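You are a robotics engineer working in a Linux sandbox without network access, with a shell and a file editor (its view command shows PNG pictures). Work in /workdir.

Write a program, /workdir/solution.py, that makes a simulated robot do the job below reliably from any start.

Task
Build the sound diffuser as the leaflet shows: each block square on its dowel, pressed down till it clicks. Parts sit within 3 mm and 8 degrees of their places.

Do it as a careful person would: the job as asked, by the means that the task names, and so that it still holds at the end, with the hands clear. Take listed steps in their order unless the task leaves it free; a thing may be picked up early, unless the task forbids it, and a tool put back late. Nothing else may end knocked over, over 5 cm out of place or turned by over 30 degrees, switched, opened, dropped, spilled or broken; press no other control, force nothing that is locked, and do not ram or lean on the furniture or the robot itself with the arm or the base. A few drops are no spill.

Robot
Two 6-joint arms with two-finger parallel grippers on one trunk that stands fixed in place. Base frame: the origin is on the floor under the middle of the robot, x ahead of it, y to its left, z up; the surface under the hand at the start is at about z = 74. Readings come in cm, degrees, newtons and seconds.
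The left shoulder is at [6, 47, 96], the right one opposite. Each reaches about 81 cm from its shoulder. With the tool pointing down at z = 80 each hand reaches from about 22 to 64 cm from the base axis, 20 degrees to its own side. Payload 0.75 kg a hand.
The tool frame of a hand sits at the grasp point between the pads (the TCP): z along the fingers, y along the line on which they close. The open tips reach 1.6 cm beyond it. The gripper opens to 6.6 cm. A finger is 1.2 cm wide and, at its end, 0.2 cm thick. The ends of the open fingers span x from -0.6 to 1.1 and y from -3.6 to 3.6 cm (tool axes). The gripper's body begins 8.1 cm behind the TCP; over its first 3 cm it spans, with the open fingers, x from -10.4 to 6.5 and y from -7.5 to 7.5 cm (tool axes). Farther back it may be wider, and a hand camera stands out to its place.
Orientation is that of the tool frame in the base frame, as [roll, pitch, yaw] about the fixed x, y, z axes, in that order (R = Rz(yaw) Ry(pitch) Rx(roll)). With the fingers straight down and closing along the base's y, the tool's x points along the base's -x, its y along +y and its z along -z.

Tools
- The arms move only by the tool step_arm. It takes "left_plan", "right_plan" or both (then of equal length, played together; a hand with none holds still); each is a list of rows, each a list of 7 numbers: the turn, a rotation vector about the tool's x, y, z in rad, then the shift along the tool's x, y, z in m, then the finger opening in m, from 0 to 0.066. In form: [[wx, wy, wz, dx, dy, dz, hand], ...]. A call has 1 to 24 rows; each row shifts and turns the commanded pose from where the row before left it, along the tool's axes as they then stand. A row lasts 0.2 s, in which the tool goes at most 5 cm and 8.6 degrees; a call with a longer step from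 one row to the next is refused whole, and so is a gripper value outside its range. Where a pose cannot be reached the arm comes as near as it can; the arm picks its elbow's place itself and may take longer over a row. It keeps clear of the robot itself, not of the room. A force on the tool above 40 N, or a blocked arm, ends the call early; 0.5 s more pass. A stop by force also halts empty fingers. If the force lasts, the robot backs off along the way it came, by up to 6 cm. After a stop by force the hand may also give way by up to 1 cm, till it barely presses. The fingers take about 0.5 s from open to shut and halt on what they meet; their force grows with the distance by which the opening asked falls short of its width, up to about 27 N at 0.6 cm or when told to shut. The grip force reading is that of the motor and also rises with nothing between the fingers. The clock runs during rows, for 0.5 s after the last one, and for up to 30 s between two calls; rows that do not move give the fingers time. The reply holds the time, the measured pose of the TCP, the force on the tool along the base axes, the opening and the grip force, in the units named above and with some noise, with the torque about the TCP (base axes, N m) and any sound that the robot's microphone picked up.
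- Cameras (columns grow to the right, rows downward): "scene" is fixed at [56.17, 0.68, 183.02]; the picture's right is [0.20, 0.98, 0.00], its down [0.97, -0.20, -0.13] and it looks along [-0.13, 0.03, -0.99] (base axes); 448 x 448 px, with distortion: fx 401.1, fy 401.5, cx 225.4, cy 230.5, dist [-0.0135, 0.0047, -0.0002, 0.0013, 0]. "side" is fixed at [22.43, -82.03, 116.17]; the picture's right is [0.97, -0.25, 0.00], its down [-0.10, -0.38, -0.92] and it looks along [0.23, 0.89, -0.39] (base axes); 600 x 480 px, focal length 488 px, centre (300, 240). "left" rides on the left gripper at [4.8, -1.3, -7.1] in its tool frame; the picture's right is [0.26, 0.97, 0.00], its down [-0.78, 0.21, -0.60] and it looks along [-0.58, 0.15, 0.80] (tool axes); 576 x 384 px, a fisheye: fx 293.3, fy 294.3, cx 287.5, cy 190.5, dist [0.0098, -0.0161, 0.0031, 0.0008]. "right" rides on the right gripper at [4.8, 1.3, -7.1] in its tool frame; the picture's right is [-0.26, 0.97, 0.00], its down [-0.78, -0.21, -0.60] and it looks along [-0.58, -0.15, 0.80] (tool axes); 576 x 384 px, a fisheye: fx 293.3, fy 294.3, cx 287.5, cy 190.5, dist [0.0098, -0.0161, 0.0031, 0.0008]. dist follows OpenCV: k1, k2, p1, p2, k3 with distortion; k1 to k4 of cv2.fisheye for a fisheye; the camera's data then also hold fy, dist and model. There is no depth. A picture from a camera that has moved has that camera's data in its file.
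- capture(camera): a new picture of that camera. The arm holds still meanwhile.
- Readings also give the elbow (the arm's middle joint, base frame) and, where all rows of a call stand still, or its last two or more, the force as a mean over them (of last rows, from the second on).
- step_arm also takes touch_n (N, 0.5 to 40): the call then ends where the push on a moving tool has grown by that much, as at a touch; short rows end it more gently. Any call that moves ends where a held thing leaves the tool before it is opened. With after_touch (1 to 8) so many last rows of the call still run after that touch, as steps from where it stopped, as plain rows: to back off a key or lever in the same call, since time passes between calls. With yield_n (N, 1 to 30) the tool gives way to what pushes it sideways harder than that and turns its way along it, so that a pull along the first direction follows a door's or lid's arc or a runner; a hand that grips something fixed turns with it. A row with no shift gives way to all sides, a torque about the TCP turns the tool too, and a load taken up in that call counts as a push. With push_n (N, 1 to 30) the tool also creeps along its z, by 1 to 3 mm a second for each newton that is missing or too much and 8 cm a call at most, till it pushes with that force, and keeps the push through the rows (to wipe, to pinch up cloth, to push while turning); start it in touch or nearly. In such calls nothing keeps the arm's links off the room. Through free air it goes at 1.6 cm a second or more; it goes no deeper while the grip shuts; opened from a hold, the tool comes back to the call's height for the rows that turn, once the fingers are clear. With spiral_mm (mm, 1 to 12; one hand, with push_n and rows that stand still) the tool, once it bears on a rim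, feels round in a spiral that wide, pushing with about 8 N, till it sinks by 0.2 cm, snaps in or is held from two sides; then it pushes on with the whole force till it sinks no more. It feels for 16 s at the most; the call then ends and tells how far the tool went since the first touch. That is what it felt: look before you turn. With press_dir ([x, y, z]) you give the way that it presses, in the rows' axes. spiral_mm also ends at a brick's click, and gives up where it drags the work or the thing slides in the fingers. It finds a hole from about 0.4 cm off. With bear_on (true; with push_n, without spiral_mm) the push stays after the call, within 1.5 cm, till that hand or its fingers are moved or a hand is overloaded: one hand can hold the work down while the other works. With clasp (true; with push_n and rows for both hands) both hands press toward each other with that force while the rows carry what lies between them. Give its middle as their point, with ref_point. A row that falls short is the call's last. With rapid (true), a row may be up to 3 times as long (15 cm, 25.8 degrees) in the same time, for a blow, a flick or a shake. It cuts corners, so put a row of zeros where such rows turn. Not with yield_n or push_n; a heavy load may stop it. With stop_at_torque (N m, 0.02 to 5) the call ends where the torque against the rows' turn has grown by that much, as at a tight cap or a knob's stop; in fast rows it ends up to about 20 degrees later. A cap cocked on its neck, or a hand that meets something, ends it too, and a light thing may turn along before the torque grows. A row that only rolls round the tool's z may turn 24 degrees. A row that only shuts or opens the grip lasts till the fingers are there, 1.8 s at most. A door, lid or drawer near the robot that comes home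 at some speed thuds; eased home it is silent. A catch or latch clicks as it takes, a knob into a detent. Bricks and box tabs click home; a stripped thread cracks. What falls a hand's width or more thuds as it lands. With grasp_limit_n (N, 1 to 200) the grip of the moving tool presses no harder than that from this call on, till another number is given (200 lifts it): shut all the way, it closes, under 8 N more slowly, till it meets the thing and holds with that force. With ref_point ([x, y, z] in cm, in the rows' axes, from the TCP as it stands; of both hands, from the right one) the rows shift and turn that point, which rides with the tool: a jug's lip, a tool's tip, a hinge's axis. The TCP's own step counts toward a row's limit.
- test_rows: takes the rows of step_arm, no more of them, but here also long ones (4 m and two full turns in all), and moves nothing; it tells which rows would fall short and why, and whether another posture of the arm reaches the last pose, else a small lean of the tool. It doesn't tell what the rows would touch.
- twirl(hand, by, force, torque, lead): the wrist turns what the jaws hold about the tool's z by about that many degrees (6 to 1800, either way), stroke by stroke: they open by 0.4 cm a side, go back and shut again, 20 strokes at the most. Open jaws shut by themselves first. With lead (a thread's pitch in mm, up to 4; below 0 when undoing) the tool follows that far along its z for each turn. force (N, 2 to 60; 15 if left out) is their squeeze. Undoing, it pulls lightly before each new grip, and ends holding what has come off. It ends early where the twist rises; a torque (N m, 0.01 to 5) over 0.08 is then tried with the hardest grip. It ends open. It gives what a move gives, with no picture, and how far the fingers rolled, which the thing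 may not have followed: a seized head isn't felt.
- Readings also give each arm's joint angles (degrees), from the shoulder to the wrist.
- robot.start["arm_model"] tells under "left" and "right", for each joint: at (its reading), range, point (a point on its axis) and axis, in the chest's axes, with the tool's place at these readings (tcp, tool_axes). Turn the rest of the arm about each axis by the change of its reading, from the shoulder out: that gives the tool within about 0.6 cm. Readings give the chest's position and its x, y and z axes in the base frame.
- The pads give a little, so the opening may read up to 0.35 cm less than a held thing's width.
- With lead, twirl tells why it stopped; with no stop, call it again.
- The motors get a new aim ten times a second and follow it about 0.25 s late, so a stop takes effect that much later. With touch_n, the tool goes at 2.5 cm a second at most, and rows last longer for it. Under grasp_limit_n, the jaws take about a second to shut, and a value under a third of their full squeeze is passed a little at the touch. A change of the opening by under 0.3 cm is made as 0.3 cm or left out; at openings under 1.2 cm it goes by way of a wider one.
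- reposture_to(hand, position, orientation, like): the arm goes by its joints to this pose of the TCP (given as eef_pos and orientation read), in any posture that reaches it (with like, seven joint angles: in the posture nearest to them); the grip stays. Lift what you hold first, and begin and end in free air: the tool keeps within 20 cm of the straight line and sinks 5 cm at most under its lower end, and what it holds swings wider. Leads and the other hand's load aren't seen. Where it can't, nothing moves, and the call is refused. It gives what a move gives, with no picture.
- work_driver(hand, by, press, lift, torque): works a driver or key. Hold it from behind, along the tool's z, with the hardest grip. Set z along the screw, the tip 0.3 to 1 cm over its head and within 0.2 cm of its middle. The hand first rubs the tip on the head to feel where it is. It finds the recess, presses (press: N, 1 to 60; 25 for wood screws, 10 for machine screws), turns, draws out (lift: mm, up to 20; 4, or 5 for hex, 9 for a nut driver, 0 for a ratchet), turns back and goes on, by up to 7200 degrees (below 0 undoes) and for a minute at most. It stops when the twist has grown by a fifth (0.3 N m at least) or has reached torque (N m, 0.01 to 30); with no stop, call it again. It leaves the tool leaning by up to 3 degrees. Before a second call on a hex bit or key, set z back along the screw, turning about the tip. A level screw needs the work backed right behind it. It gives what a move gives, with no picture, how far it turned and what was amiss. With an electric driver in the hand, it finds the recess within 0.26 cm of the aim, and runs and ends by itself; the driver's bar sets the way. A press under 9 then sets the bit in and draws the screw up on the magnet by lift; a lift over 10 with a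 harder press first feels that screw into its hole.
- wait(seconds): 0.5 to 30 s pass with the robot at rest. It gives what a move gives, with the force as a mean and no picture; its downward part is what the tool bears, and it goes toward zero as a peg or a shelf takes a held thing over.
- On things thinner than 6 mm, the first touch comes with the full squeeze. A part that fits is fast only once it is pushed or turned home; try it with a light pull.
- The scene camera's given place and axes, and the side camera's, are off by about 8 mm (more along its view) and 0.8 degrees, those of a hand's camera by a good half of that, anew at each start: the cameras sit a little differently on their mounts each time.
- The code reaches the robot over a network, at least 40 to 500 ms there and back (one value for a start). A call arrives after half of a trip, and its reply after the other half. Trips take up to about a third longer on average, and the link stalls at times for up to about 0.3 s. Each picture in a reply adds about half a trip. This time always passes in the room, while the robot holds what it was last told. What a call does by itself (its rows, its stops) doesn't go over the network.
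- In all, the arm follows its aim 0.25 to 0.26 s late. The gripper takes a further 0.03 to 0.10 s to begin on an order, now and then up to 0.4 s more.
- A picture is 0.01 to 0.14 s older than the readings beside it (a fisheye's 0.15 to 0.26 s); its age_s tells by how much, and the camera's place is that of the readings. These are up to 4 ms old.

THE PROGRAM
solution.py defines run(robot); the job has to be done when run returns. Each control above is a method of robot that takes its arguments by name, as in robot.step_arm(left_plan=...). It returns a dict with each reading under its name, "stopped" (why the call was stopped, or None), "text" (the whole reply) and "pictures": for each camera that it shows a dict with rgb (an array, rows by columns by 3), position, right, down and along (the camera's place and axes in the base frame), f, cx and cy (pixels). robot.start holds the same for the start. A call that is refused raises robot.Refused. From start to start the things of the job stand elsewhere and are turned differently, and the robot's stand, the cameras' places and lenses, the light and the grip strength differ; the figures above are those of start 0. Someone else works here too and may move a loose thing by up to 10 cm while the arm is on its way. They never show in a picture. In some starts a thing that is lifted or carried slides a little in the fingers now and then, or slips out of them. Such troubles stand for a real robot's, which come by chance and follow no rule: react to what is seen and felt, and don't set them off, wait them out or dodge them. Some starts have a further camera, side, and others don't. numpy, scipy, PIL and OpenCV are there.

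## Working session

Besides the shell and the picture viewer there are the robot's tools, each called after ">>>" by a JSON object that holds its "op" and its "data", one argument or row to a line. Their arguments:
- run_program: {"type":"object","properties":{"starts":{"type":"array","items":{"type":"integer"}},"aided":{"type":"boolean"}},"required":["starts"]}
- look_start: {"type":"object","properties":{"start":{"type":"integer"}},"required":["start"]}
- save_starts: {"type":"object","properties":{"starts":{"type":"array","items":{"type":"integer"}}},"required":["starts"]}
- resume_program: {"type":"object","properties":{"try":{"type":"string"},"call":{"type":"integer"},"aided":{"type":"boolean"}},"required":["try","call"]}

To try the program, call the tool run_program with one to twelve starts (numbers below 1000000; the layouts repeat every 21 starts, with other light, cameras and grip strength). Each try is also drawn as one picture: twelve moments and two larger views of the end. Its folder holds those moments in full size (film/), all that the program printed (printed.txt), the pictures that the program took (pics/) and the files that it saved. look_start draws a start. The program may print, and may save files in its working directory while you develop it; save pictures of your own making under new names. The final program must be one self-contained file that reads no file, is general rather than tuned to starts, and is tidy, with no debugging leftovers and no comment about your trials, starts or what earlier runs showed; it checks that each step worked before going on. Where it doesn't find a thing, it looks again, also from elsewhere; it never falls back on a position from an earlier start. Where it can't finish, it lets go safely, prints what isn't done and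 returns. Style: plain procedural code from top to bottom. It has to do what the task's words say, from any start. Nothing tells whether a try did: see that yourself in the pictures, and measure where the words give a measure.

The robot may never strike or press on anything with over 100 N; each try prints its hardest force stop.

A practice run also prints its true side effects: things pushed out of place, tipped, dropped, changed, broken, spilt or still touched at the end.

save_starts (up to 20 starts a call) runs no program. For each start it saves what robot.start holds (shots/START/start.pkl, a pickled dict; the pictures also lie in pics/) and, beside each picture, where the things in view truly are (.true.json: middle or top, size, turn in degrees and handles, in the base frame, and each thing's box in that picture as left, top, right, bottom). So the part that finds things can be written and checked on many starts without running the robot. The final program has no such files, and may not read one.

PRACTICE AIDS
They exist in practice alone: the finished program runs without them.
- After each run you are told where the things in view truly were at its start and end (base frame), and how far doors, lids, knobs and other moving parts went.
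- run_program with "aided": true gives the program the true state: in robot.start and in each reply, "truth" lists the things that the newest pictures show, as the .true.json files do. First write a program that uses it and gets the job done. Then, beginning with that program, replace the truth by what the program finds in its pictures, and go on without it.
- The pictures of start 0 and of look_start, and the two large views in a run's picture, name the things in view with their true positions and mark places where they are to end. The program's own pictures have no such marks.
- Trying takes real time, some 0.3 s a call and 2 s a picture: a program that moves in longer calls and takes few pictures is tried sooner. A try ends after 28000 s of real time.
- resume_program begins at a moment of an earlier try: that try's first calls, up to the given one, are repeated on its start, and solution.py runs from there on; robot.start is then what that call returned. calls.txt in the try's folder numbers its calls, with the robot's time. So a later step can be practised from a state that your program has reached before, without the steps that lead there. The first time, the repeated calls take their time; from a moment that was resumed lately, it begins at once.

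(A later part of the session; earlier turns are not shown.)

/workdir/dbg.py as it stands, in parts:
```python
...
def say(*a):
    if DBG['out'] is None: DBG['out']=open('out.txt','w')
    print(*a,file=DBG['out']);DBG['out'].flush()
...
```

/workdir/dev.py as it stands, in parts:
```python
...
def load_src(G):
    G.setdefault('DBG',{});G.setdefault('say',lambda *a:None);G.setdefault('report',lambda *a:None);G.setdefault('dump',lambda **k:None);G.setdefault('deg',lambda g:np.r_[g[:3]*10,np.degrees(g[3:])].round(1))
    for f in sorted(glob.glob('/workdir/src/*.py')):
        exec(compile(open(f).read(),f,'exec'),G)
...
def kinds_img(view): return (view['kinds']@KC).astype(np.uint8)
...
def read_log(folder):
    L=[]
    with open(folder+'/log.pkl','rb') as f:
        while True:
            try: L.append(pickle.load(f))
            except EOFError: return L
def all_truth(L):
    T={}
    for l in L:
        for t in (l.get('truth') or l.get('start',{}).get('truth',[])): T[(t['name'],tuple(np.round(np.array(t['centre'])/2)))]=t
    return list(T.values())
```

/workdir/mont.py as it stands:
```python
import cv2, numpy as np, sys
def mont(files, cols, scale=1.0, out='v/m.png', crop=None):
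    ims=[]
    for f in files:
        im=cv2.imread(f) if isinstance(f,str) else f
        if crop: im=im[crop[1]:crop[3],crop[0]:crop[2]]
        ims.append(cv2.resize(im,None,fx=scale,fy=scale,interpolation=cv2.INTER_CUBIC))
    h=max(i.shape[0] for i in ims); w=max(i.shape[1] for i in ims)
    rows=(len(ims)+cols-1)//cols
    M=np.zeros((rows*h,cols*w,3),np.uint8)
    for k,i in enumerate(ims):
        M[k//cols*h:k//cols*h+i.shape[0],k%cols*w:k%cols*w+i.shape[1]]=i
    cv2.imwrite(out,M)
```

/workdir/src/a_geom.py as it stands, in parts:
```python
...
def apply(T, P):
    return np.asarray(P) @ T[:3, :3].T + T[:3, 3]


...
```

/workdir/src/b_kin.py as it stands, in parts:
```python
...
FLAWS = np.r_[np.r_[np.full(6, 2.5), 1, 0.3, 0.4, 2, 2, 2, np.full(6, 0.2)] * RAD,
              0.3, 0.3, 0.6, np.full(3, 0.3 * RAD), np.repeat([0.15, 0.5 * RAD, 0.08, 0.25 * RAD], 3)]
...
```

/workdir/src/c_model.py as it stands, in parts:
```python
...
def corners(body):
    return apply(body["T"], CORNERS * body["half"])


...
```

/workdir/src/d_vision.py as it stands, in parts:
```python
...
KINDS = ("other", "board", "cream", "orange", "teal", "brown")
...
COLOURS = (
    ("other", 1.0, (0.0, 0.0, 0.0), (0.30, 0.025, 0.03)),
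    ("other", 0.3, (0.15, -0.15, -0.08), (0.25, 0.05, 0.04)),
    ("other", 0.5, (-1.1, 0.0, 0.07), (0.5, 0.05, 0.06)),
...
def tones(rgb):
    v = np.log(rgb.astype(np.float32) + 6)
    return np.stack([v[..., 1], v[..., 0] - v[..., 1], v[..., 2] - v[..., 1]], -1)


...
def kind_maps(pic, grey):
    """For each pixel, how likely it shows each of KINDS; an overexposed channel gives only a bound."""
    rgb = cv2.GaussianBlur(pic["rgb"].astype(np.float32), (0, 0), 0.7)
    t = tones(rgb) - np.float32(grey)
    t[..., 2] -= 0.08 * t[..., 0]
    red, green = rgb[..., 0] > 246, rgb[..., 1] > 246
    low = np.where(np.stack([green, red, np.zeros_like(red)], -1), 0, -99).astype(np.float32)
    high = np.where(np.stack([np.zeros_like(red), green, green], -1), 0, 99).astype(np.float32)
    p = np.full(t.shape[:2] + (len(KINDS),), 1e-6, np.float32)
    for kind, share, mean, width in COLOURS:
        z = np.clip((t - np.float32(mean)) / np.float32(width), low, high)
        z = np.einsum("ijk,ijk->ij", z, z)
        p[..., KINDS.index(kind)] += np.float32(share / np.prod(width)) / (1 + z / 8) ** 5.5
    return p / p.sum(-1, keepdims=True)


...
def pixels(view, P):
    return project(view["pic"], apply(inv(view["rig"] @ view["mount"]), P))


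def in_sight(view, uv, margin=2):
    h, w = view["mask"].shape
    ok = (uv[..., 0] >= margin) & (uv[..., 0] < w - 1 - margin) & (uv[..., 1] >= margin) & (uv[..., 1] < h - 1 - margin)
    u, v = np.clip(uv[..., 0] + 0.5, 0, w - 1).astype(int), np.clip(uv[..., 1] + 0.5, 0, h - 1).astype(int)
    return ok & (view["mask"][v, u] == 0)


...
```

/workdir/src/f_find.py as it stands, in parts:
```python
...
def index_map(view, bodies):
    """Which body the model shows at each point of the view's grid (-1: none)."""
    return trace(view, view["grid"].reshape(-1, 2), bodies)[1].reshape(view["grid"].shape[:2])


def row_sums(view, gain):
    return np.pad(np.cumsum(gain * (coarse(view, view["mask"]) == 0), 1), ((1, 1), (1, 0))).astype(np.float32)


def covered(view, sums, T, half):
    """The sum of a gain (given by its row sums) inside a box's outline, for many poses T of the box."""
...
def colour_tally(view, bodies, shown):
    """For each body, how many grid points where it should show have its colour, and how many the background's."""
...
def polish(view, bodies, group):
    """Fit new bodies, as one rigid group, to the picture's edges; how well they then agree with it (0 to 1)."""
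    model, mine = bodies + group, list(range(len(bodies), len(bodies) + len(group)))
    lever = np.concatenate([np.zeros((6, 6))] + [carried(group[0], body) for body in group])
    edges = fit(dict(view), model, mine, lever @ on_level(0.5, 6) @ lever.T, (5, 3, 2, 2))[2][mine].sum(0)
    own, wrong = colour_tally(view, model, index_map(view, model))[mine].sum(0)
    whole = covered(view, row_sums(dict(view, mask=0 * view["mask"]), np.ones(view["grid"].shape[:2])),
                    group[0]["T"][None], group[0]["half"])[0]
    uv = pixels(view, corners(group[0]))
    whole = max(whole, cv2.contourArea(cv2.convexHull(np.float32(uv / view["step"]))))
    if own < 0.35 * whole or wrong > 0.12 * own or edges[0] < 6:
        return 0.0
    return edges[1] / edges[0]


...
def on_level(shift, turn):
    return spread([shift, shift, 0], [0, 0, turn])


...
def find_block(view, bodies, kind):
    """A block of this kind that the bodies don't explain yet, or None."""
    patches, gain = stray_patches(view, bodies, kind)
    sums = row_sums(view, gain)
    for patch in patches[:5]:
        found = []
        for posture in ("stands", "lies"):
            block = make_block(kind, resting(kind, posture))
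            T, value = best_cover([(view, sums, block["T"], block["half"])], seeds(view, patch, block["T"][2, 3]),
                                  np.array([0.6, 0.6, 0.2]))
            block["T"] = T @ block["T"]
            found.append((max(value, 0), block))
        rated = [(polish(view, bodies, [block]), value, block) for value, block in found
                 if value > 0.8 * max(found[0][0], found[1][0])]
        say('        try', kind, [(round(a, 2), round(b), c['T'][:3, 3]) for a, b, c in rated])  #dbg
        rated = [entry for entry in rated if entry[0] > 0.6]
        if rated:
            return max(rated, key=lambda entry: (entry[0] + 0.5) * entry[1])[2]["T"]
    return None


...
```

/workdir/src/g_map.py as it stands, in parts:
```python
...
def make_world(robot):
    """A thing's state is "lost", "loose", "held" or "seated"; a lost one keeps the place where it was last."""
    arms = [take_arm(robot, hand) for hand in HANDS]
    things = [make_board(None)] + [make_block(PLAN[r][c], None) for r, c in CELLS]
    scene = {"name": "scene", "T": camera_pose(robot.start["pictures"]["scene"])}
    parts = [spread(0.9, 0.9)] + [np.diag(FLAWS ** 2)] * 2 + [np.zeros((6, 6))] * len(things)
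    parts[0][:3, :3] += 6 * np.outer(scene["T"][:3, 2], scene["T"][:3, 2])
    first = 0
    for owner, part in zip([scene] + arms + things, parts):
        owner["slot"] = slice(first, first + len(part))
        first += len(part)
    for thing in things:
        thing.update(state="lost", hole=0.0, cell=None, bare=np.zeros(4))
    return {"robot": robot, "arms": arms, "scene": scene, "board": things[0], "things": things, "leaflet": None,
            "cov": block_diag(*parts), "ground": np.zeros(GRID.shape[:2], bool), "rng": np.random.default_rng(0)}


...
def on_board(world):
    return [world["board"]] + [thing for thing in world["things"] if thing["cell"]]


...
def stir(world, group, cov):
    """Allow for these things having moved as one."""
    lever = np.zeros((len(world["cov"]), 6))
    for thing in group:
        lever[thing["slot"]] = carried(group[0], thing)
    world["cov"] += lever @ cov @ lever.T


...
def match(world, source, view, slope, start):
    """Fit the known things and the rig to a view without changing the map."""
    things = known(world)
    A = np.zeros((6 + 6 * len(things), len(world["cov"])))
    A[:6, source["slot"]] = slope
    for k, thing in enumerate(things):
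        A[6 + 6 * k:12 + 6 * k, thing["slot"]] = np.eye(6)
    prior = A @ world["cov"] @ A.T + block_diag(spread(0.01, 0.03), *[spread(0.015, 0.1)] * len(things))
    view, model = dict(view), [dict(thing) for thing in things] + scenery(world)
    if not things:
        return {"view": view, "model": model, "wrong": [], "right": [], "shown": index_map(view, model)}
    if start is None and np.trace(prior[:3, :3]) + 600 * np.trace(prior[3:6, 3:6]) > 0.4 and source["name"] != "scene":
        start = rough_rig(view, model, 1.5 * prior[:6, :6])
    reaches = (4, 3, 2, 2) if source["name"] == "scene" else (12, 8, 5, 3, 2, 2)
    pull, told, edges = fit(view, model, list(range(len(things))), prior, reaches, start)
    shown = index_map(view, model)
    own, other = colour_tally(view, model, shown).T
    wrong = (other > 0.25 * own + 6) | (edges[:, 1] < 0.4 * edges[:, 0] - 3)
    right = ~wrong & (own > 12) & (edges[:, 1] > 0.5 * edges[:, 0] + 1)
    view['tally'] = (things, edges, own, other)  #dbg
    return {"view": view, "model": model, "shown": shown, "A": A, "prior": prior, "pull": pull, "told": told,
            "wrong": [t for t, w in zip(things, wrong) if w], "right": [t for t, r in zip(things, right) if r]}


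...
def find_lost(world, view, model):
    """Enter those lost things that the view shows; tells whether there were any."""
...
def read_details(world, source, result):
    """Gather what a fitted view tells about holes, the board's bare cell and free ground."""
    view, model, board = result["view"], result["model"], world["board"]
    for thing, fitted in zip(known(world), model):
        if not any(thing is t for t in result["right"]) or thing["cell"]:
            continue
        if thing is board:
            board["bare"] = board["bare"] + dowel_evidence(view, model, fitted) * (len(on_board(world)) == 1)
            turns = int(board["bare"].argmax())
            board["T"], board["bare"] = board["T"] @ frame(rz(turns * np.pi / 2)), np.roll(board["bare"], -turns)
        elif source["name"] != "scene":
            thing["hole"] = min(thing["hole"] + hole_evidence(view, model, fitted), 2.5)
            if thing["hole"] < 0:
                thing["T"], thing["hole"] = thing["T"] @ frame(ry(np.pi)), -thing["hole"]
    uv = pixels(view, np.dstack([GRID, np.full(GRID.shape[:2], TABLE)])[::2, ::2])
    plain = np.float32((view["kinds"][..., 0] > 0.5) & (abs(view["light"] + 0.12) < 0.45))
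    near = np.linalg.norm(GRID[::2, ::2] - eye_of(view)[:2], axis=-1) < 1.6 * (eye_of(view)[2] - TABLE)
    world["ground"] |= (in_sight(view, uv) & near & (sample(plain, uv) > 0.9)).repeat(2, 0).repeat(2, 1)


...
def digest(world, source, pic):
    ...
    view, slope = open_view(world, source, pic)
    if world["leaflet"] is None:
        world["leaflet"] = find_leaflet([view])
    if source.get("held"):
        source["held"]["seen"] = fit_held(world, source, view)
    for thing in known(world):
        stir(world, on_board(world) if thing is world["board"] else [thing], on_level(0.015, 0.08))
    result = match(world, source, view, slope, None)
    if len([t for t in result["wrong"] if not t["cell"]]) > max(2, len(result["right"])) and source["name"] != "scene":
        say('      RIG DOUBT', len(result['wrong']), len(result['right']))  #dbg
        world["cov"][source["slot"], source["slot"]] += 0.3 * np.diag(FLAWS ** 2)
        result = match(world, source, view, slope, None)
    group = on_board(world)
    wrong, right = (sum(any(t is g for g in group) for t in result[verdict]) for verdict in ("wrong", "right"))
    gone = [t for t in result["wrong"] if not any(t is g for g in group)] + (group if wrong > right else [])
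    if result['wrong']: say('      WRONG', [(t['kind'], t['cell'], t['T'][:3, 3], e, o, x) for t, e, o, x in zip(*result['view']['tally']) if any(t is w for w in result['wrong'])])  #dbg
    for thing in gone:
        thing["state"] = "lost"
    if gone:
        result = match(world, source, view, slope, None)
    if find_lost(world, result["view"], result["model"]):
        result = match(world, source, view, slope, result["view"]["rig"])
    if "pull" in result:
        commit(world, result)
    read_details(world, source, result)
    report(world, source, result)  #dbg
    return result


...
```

```bash
cd /workdir; cp v/m.png v/m0.png; cp v/a.png v/a0.png; python3 t16.py -v 31 36 34 21 | grep -v "try.*(1.0\|try.*(0.9" | cut -c1-260 | sed 's/np.float64//g; s/array//g'
```

```text
        try cream [((0.86), 88, ([ 36.54, -30.67,  75.25])), ((0.79), 75, ([ 36.56, -30.61,  76.  ]))]
      WRONG [('teal', None, ([ 73.36, -25.18,  76.  ]), ([9., 6.]), (14.0), (12.0))]
        try teal [(0.0, 12, ([ 72.71, -29.64,  77.75])), (0.0, 12, ([ 73.5 , -31.38,  76.  ]))]
        try teal [(0.0, 17, ([ 71.96, -26.47,  76.  ]))]
21  16/16/0 15/12/0 15/6/0 15/10/0 15/8/0 15/14/0 16/8/0 16/12/0 16/8/0 16/16/0 t 7.9 0.5 leaf [68.26  2.3 ] [67.28  1.86] bare [ 4.72 -4.73 -4.67 -4.65]
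   missing 0 bias [ 0.78 -0.19  0.  ] sd [0.14 0.21 0.  ] ang [0 0 0 0 0 1 0 1 0 0 1 0 0 1 0 0] hole [0.  2.5 2.5 1.7 2.5 1.2 2.1 0.2 1.4 1.4 1.4 2.3 1.9 1.3 0.5 0.5]
        try cream [(0.0, 16, ([50.84, 37.7 , 76.  ]))]
        try cream [((0.64), 10, ([33.89,  1.97, 76.  ]))]
        try cream [(0.0, 16, ([50.84, 37.7 , 76.  ]))]
        try cream [((0.67), 14, ([34.04, 18.4 , 76.  ]))]
        try cream [(0.0, 16, ([50.84, 37.7 , 76.  ]))]
        try teal [((0.55), 113, ([ 35.15, -12.03,  77.75])), ((0.85), 140, ([ 35.24, -11.74,  76.  ]))]
        try teal [((0.89), 151, ([48.34, 46.63, 76.  ]))]
      WRONG [('cream', None, ([33.28,  1.39, 76.  ]), ([38.,  5.]), (33.0), (64.0))]
        try cream [((0.18), 161, ([43.43, 14.41, 75.25])), (0.0, 153, ([42.79, 15.31, 76.  ]))]
        try cream [(0.0, 66, ([44.18, 13.14, 75.25]))]
        try cream []
      WRONG [('cream', None, ([32.68, 17.36, 76.  ]), ([27., 15.]), (136.0), (54.0)), ('cream', None, ([50.08, 37.25, 75.25]), ([31., 26.]), (40.0), (69.0))]
        try cream [((0.52), 131, ([33.41, 17.63, 76.  ]))]
        try cream []
        try cream [(0.0, 2, ([49.97, 36.96, 75.25]))]
      WRONG [('orange', None, ([32.1 , 10.02, 76.  ]), ([18., 18.]), (20.0), (77.0))]
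        try cream [(0.0, 16, ([49.42, 36.85, 76.  ]))]
        try cream [((0.71), 14, ([32.31, 17.13, 76.  ]))]
        try cream [(0.0, 16, ([49.42, 36.85, 76.  ]))]
31  15/15/0 16/11/0 15/7/0 15/11/0 13/5/0 13/11/0 14/10/0 13/7/0 13/5/0 15/15/0 t 9.9 0.5 leaf [66.99 13.59] [66.37 12.78] bare [ 3.89 -4.17 -4.83 -3.8 ]
   missing 1 bias [0.31 0.28 0.05] sd [0.11 0.26 0.19] ang [  0  90   0   0 180   0   0   0 180   0   0   7   0   0   0] hole [0.  0.  2.5 1.  0.  0.  2.3 1.1 0.  2.2 2.3 0.6 0.  0.4 0.6]
        try cream [((0.75), 64, ([ 34.16, -31.92,  75.25]))]
        try orange [((0.56), 87, ([39.95, 35.3 , 76.5 ])), ((0.86), 91, ([39.8 , 35.32, 76.  ]))]
        try brown [((0.88), 166, ([ 46.62, -36.68,  76.  ]))]
      WRONG [('teal', None, ([32.01, 21.85, 76.  ]), ([13., 11.]), (27.0), (14.0))]
        try teal [(0.0, 8, ([32.35, 21.18, 76.  ]))]
34  16/16/0 16/15/0 16/9/0 16/11/0 16/6/0 15/14/0 15/7/0 16/13/0 16/9/0 16/15/0 t 7.4 0.5 leaf [61.36 -8.4 ] [62.54 -7.93] bare [ 4.42 -5.87 -3.77 -2.65]
   missing 0 bias [-0.59 -0.51 -0.  ] sd [0.24 0.19 0.  ] ang [  0   0   0   0   0   0 180   1   1   1   1   1   0   1   1   9] hole [0.  2.1 1.  1.7 1.  2.3 0.  2.5 1.3 0.8 0.  0.7 1.1 1.6 1.2 2.3]
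        try cream [((0.75), 80, ([ 32.74, -16.46,  75.25])), ((0.71), 66, ([ 32.46, -16.27,  76.  ]))]
        try cream [((0.57), 74, ([ 34.22, -25.07,  75.25])), ((0.69), 62, ([ 34.04, -24.62,  76.  ]))]
        try teal [((0.83), 125, ([65.68, 35.74, 77.75])), ((0.89), 128, ([65.96, 35.87, 76.  ]))]
        try brown [((0.88), 178, ([ 66.16, -19.56,  76.  ]))]
36  16/16/0 16/11/0 16/7/0 16/9/0 16/8/0 16/11/0 16/7/0 16/8/0 16/6/0 16/14/0 t 7.1 0.5 leaf [63.68  6.65] [64.84  6.84] bare [ 5.66 -3.69 -4.75 -3.72]
   missing 0 bias [-0.22 -0.12  0.05] sd [0.16 0.21 0.18] ang [ 1  0  0  0 90  0  0  0  0  0 21  0  1  0  0  1] hole [0.  1.6 2.5 2.  0.  1.  0.2 0.4 1.  1.4 0.6 0.2 1.  1.7 1.4 2.5]
```

View /workdir/v/m0.png

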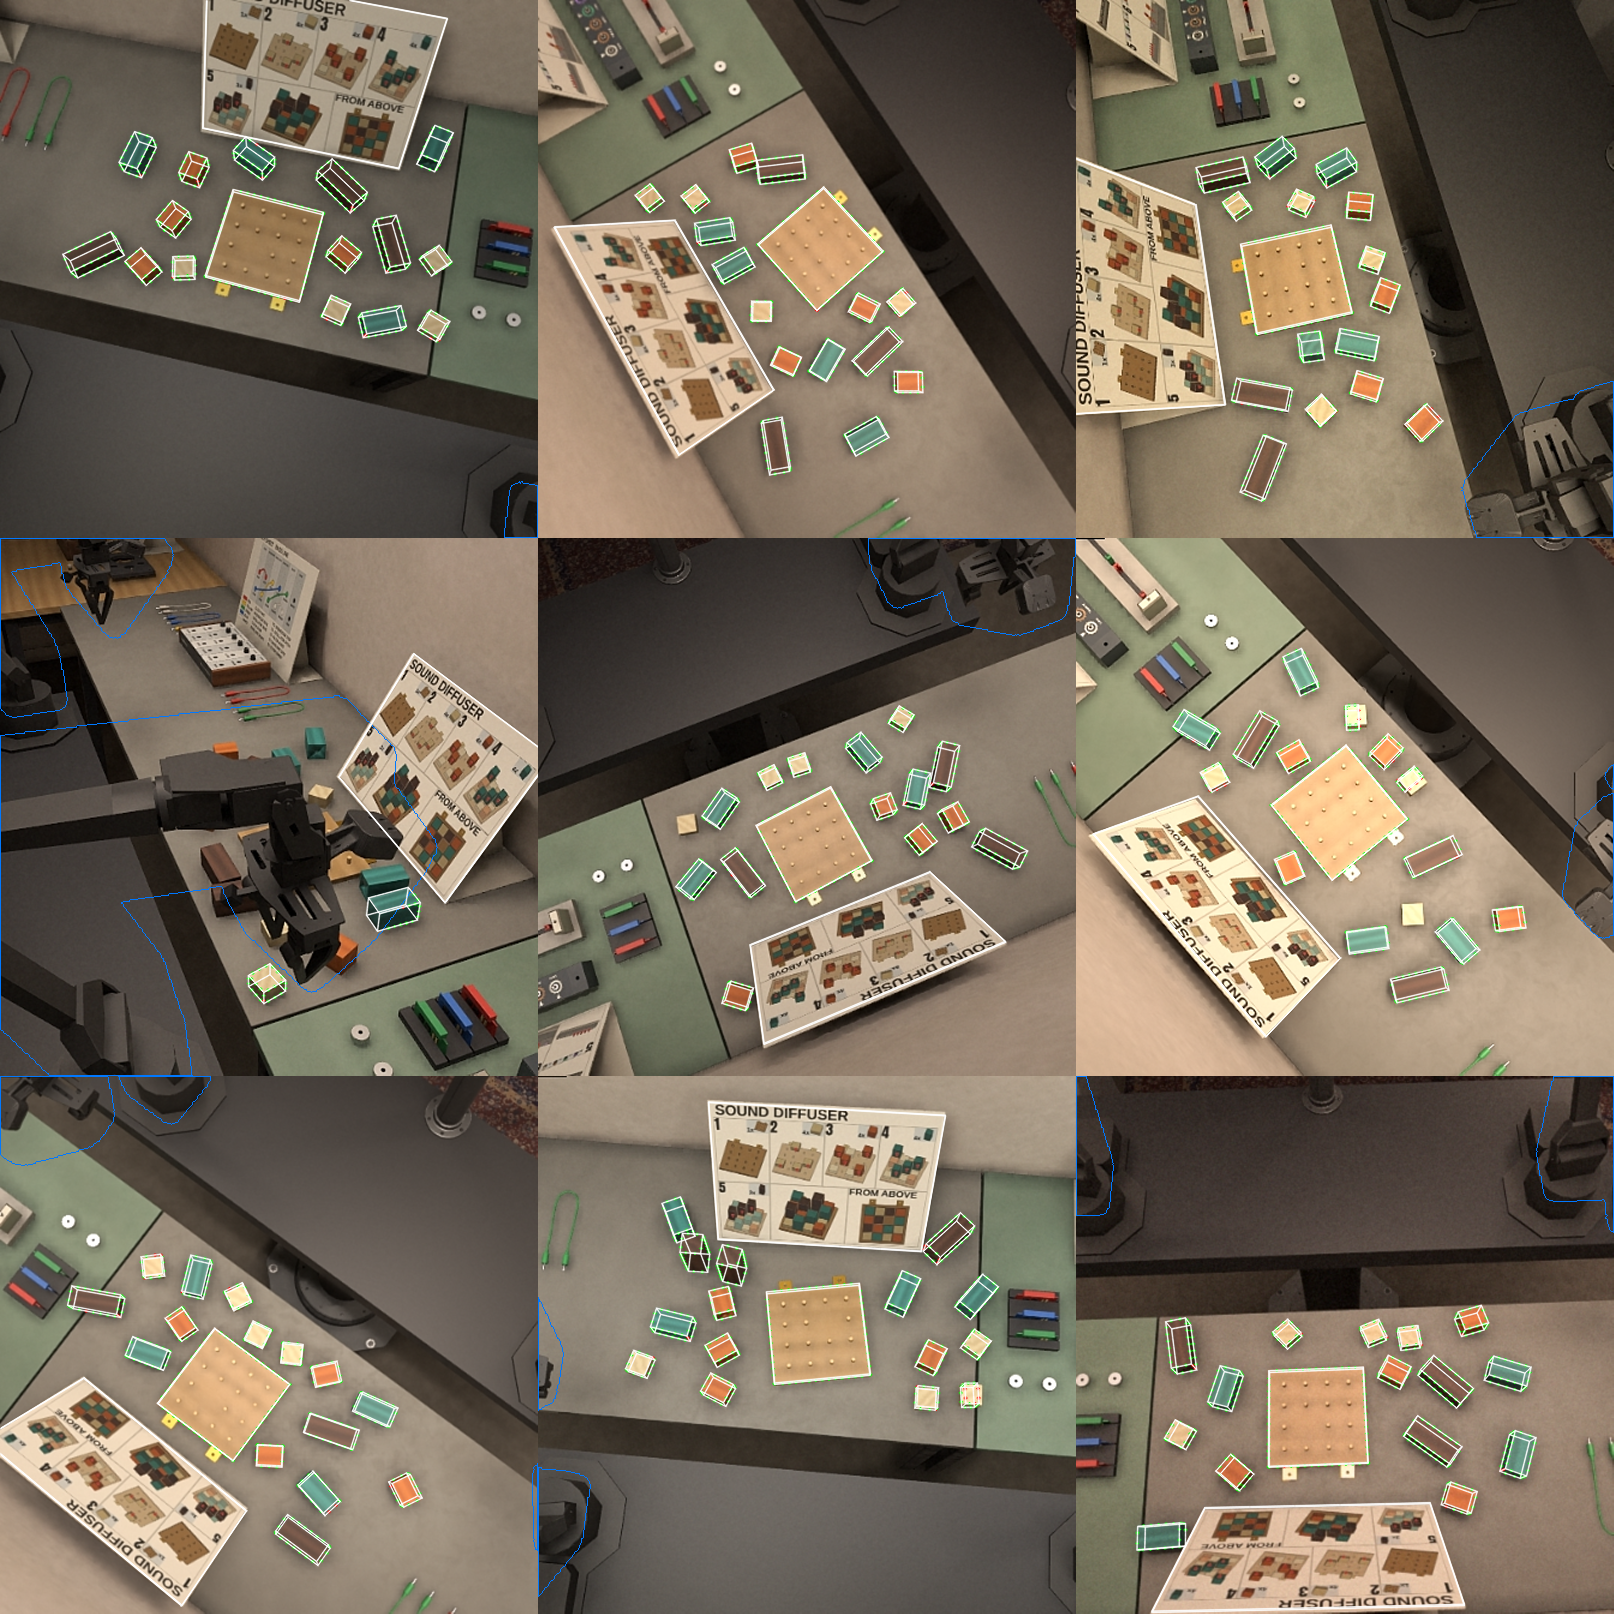

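```bash
cd /workdir; python3 - <<'EOF'
s=open('src/d_vision.py').read()
s=s.replace('''    ("other", 1.0, (0.0, 0.0, 0.0), (0.30, 0.025, 0.03)),
''','''    ("other", 1.0, (0.0, 0.0, 0.0), (0.15, 0.025, 0.03)),
    ("other", 0.6, (-0.35, 0.0, 0.01), (0.25, 0.025, 0.035)),
''').replace('("other", 0.3, (0.15, -0.15, -0.08), (0.25, 0.05, 0.04))','("other", 0.3, (0.05, -0.15, -0.07), (0.2, 0.05, 0.04))')
s=s.replace('''        z = np.clip((t - np.float32(mean)) / np.float32(width), low, high)
        z = np.einsum("ijk,ijk->ij", z, z)
        p[..., KINDS.index(kind)] += np.float32(share / np.prod(width)) / (1 + z / 8) ** 5.5
''','''        z = np.clip((t - np.float32(mean)) / np.float32(width), low, high)
        z = np.einsum("ijk,ijk->ij", z, z)
        weight = np.float32(share / np.prod(width) * np.array([1, 10 * width[1], 1000 * np.prod(width)]))
        p[..., KINDS.index(kind)] += weight[clipped] / (1 + z / 8) ** 5.5
''').replace('''    low = np.where(np.stack([green, red''','''    clipped = np.maximum(red, 2 * green)
    low = np.where(np.stack([green, red''')
s=s.replace("rgb[..., 0] > 246, rgb[..., 1] > 246","rgb[..., 0] > 244, rgb[..., 1] > 242")
open('src/d_vision.py','w').write(s)
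s=open('src/f_find.py').read()
s=s.replace("found.append((max(value, 0), block))","found.append((max(value, 0) * (1.2 if (kind == \"cream\") == (posture == \"stands\") and kind == \"cream\" else 1), block))".replace('(kind == "cream") == (posture == "stands") and kind == "cream"','(kind, posture) == ("cream", "stands")'))
s=s.replace("if entry[0] > 0.6]","if entry[0] > 0.5]")
s=s.replace('''    whole = covered(view, row_sums(dict(view, mask=0 * view["mask"]), np.ones(view["grid"].shape[:2])),
                    group[0]["T"][None], group[0]["half"])[0]
    uv = pixels(view, corners(group[0]))
    whole = max(whole, cv2.contourArea(cv2.convexHull(np.float32(uv / view["step"]))))
''','''    whole = cv2.contourArea(cv2.convexHull(np.float32(pixels(view, corners(group[0])) / view["step"])))
''')
open('src/f_find.py','w').write(s)
s=open('src/g_map.py').read()
s=s.replace("other > 0.25 * own + 6","other > 0.25 * own + 15")
s=s.replace('''"wrong": [], "right": [], "shown": index_map(view, model)}''','''"wrong": [], "right": [], "vague": []}''')
s=s.replace('''    shown = index_map(view, model)
    own, other = colour_tally(view, model, shown).T
''','''    own, other = colour_tally(view, model, index_map(view, model)).T
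''')
s=s.replace('''    return {"view": view, "model": model, "shown": shown, "A": A, "prior": prior, "pull": pull, "told": told,
            "wrong": [t for t, w in zip(things, wrong) if w], "right": [t for t, r in zip(things, right) if r]}
''','''    vague = ~wrong & (edges[:, 1] < 0.75 * edges[:, 0] - 2)
    result = {"view": view, "model": model, "A": A, "prior": prior, "pull": pull, "told": told}
    for name, verdict in (("wrong", wrong), ("right", right), ("vague", vague)):
        result[name] = [thing["number"] for thing, holds in zip(things, verdict) if holds]
    return result
''')
s=s.replace('''    for thing in things:
        thing.update(state="lost",''','''    for number, thing in enumerate(things):
        thing.update(number=number, state="lost",''')
s=s.replace('''if not any(thing is t for t in result["right"]) or thing["cell"]:''','''if thing["number"] not in result["right"] or thing["cell"]:''')
a=s.index('    if len([t for t in result["wrong"]');b=s.index('    if find_lost(world')
s=s[:a]+'''    group = {thing["number"] for thing in on_board(world)}
    if len(set(result["wrong"]) - group) > max(2, len(result["right"])) and source["name"] != "scene":
        say('      RIG DOUBT', len(result['wrong']), len(result['right']))  #dbg
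        world["cov"][source["slot"], source["slot"]] += 0.3 * np.diag(FLAWS ** 2)
        result = match(world, source, view, slope, None)
    gone, vague = set(result["wrong"]) - group, set(result["vague"]) - group
    if len(group & set(result["wrong"])) > len(group & set(result["right"])):
        gone |= group
    if result['wrong']: say('      WRONG', [(t['kind'], t['cell'], t['T'][:3, 3], e, o, x) for t, e, o, x in zip(*result['view']['tally']) if t['number'] in result['wrong']])  #dbg
    for number in gone:
        world["things"][number]["state"] = "lost"
    for number in vague:
        stir(world, [world["things"][number]], on_level(0.4, 8))
    if gone or vague:
        result = match(world, source, view, slope, None)
'''+s[b:]
open('src/g_map.py','w').write(s)
EOF
python3 t16.py | cut -c1-250
```

```text
21  16/16/0 16/13/0 15/6/0 15/10/0 15/8/0 15/14/0 16/8/0 16/12/0 16/8/0 16/16/0 t 7.9 0.5 leaf [68.25  2.26] [67.23  1.92] bare [ 4.72 -4.73 -4.67 -4.65]
   missing 0 bias [ 0.78 -0.18  0.  ] sd [0.14 0.21 0.  ] ang [0 0 0 0 0 1 0 1 0 0 1 0 0 1 0 0] hole [0.  2.5 2.5 1.7 2.5 1.2 2.1 0.2 1.4 1.4 1.4 2.3 1.9 1.3 0.5 0.5]
24  16/16/0 16/12/0 16/12/0 16/12/0 16/9/0 16/14/0 16/9/0 16/10/0 16/7/0 16/16/0 t 7.0 0.5 leaf [66.   -3.69] [66.84 -3.72] bare [ 4.66 -5.72 -4.67 -5.29]
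   missing 0 bias [ 0.75 -0.52  0.  ] sd [0.29 0.28 0.  ] ang [  0   0   0   0   0 180   1   0 179   0   1   1   1   1   1   1] hole [0.  2.  2.5 1.1 1.5 0.  0.6 1.2 0.  1.2 1.5 0.1 0.4 0.4 0.4 0.4]
25  16/16/0 16/13/0 16/8/0 16/12/0 16/8/0 16/9/0 16/10/0 16/10/0 16/6/0 16/16/0 t 7.0 0.5 leaf [67.63  6.16] [66.88  6.55] bare [ 5.61 -4.69 -3.74 -4.66]
   missing 0 bias [ 0.63 -0.27  0.  ] sd [0.19 0.19 0.01] ang [  1   0   0   0   0   0   1   0 179   0   1   0 180   0   0   1] hole [0.  2.5 2.5 1.8 2.5 0.  0.  0.  0.  2.5 0.5 0.  0.  1.3 1.  1.2]
26  2/2/0 11/10/0 13/9/0 16/13/0 16/8/0 16/13/0 16/9/0 16/12/0 16/9/0 16/4/0 t 7.2 0.5 leaf [64.21 -1.7 ] [66.23 -3.47] bare [ 2.69 -4.63 -3.68 -2.75]
   missing 0 bias [ 0.54 -0.15  0.  ] sd [0.09 0.13 0.  ] ang [  0   0   0   0   0   1   0   0   1   0   0   0   1   1   0 180] hole [0.  2.5 1.  0.  2.5 0.  0.6 0.  2.3 2.3 1.3 1.2 1.5 0.9 2.3 0. ]
29  16/15/0 16/12/0 16/8/0 16/11/0 16/9/0 16/11/0 16/9/0 16/8/0 16/6/0 16/15/0 t 7.1 0.5 leaf [64.91  8.7 ] [65.66  7.85] bare [ 7.53 -4.37 -3.59 -4.49]
   missing 0 bias [-0.48  0.48  0.  ] sd [0.14 0.19 0.  ] ang [  0   0   0   0   0   1   0   0   1   0 180   0   0   0   0   0] hole [0.  1.  1.9 2.  1.  1.9 2.  0.6 0.1 0.  0.  0.6 1.  0.  0.9 0.3]
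31  15/15/0 16/11/0 15/7/0 15/11/0 14/6/0 14/11/0 15/10/0 14/8/0 14/5/0 15/15/0 t 11.4 0.5 leaf [67.12 13.77] [ 77.22 -25.97] bare [ 3.89 -4.18 -4.83 -3.8 ]
   missing 1 bias [0.33 0.26 0.05] sd [0.11 0.26 0.19] ang [  0  90   0   0   0 179   0   0 180   0   0   7 180   0   0] hole [0.  0.  2.5 1.  0.  0.  2.3 1.1 0.  2.2 2.3 0.6 0.  0.4 0.6]
34  16/16/0 16/15/0 16/9/0 16/12/0 16/6/0 16/15/0 16/7/0 16/13/0 16/9/0 16/15/0 t 6.9 0.5 leaf [61.36 -8.4 ] [62.5  -7.92] bare [ 4.42 -5.87 -3.77 -2.65]
   missing 0 bias [-0.59 -0.51  0.  ] sd [0.25 0.2  0.  ] ang [  1   0   0   0   0   0 180   1   1   1 179   1   0   1   1   9] hole [0.  2.1 1.  1.7 1.  2.3 0.  2.5 1.3 0.8 0.  0.7 1.1 1.6 1.2 2.3]
36  16/15/0 16/11/0 16/7/0 16/9/0 16/8/0 16/12/0 16/7/0 16/9/0 16/7/0 16/14/0 t 7.5 0.5 leaf [63.71  6.55] [64.85  6.86] bare [ 5.66 -3.69 -4.75 -3.72]
   missing 0 bias [-0.19 -0.14  0.  ] sd [0.14 0.22 0.  ] ang [ 1  0  0  0  0  0  0  0  0  0 21  0  1  0  0  1] hole [0.  1.6 2.5 2.  2.  1.  0.2 0.4 1.  1.4 0.7 0.2 1.  1.7 1.4 2.5]
41  16/16/0 16/12/0 16/8/0 16/11/0 16/8/0 16/15/0 16/7/0 16/11/0 16/7/0 16/16/0 t 7.1 0.5 leaf [65.05 -3.6 ] [65.47 -3.9 ] bare [ 3.8  -5.75 -3.76 -3.83]
   missing 0 bias [-0.22 -0.11  0.  ] sd [0.13 0.22 0.  ] ang [  0   0   0   0   0   0   0   1   0   0   0   0   1   0   0 180] hole [0.  1.  1.6 0.  1.3 1.6 1.5 2.  1.  2.  0.2 0.  0.8 1.4 2.2 0. ]
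```

View /workdir/v/a.png

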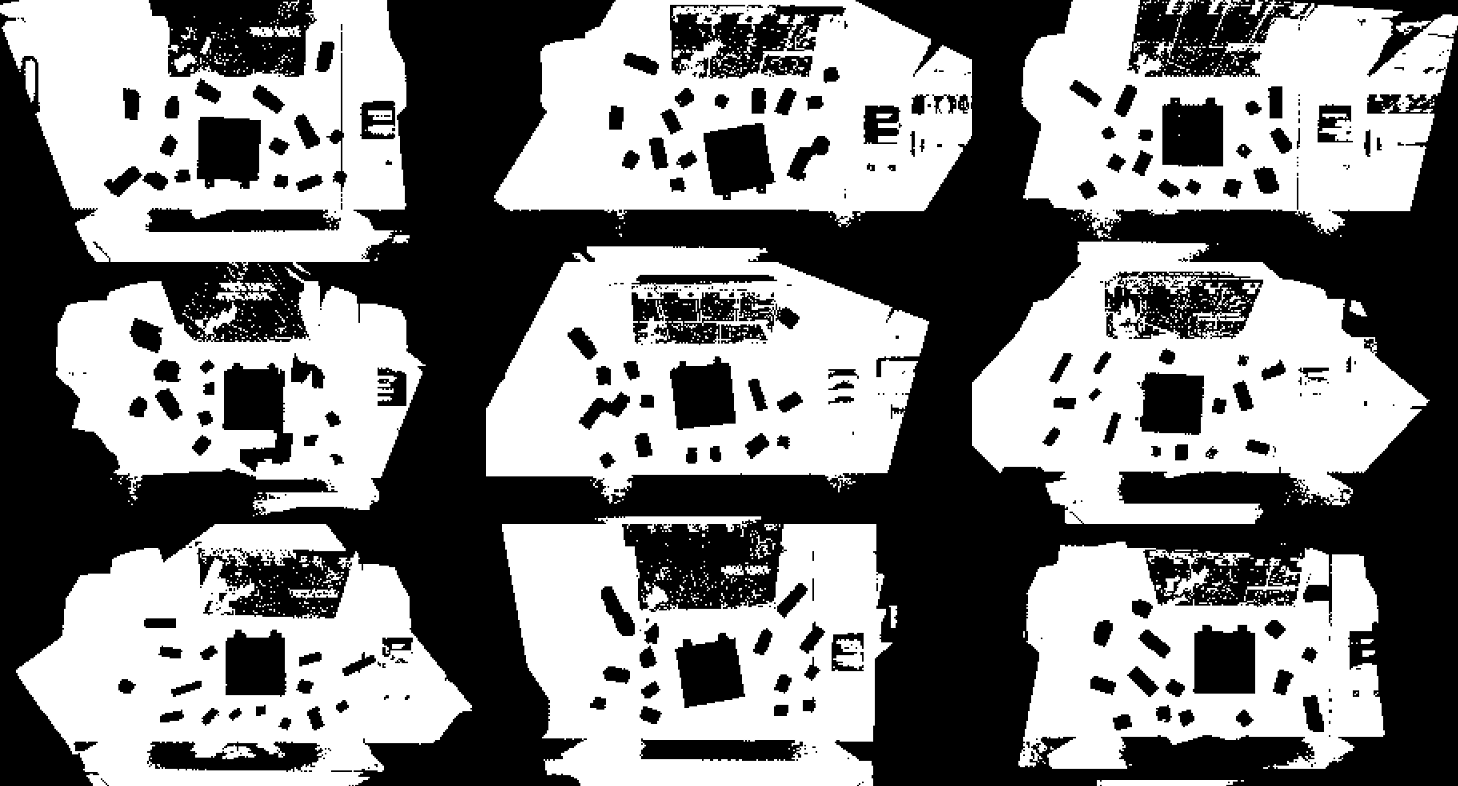

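```bash
cd /workdir; cat > t17.py <<'EOF'
from dev import *
load_src(globals())
D=pickle.load(open('fitted.pkl','rb'));ims=[]
for d in D:
    if d['f'][-2:]=='31' and d['k'] in (0,1,3,7):
        ims+=[d['pic']['rgb'][...,::-1],kinds_img(dict(kinds=kind_maps(d['pic'],d['grey'])))]
        v=dict(pic=d['pic'],rig=d['rig'],mount=d['mount'],mask=d['mask'])
        for b in d['bodies']:
            uv=pixels(v,apply(b['T'],[0,0,b['half'][2]]))
            if b['kind']=='cream' and in_sight(v,uv): c=d['pic']['rgb'][int(uv[1]),int(uv[0])];print(d['k'],c,tones(c)-d['grey'],np.exp(d['grey'][0]))
mont(ims,4,.7,'v/a.png')
for st in ('31','34','36'):
    T=all_truth(read_log('runs/011_start'+st));print(st,[(t['name'][:6],t['centre'],t['yaw'],t['tilt'],t['size']) for t in T if t['tilt']>1 and abs(t['tilt']-90)>.5 or t['name'].startswith('teal')])
EOF
python3 t17.py
```

```text
0 [254 254 202] [ 0.42 -0.12 -0.06] 170.00002
0 [255 250 189] [ 0.41 -0.1  -0.11] 170.00002
0 [253 234 169] [ 0.34 -0.05 -0.16] 170.00002
0 [253 251 192] [ 0.41 -0.11 -0.1 ] 170.00002
1 [217 190 139] [ 0.29  0.02 -0.14] 146.00003
1 [229 215 166] [ 0.41 -0.05 -0.09] 146.00003
3 [253 253 218] [ 0.39 -0.11  0.01] 174.99998
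3 [255 242 178] [ 0.35 -0.06 -0.14] 174.99998
7 [255 238 180] [ 0.32  0.   -0.15] 177.00002
7 [255 255 247] [ 0.39 -0.07  0.09] 177.00002
31 [('teal d', [58.9, 33.8, 76.0], -34.0, 90, [4.0, 4.0, 7.5]), ('teal d', [33.3, -13.8, 76.0], -107.0, 90, [4.0, 4.0, 7.5]), ('teal d', [46.7, 45.2, 76.0], 86.0, 90, [4.0, 4.0, 7.5]), ('teal d', [56.4, -18.8, 76.0], -77.0, 90, [4.0, 4.0, 7.5])]
34 [('teal d', [33.0, 22.6, 76.0], -79.0, 90, [4.0, 4.0, 7.5]), ('teal d', [32.8, -21.3, 76.0], -157.0, 90, [4.0, 4.0, 7.5]), ('teal d', [52.5, 23.3, 76.0], 80.0, 90, [4.0, 4.0, 7.5]), ('teal d', [50.9, -19.8, 76.0], 106.0, 90, [4.0, 4.0, 7.5])]
36 [('teal d', [44.6, 34.6, 76.0], -99.0, 90, [4.0, 4.0, 7.5]), ('teal d', [55.6, -24.8, 76.0], 122.0, 90, [4.0, 4.0, 7.5]), ('teal d', [67.1, 36.6, 76.0], 25.0, 90, [4.0, 4.0, 7.5]), ('teal d', [55.0, -10.1, 76.0], -20.0, 90, [4.0, 4.0, 7.5])]
```

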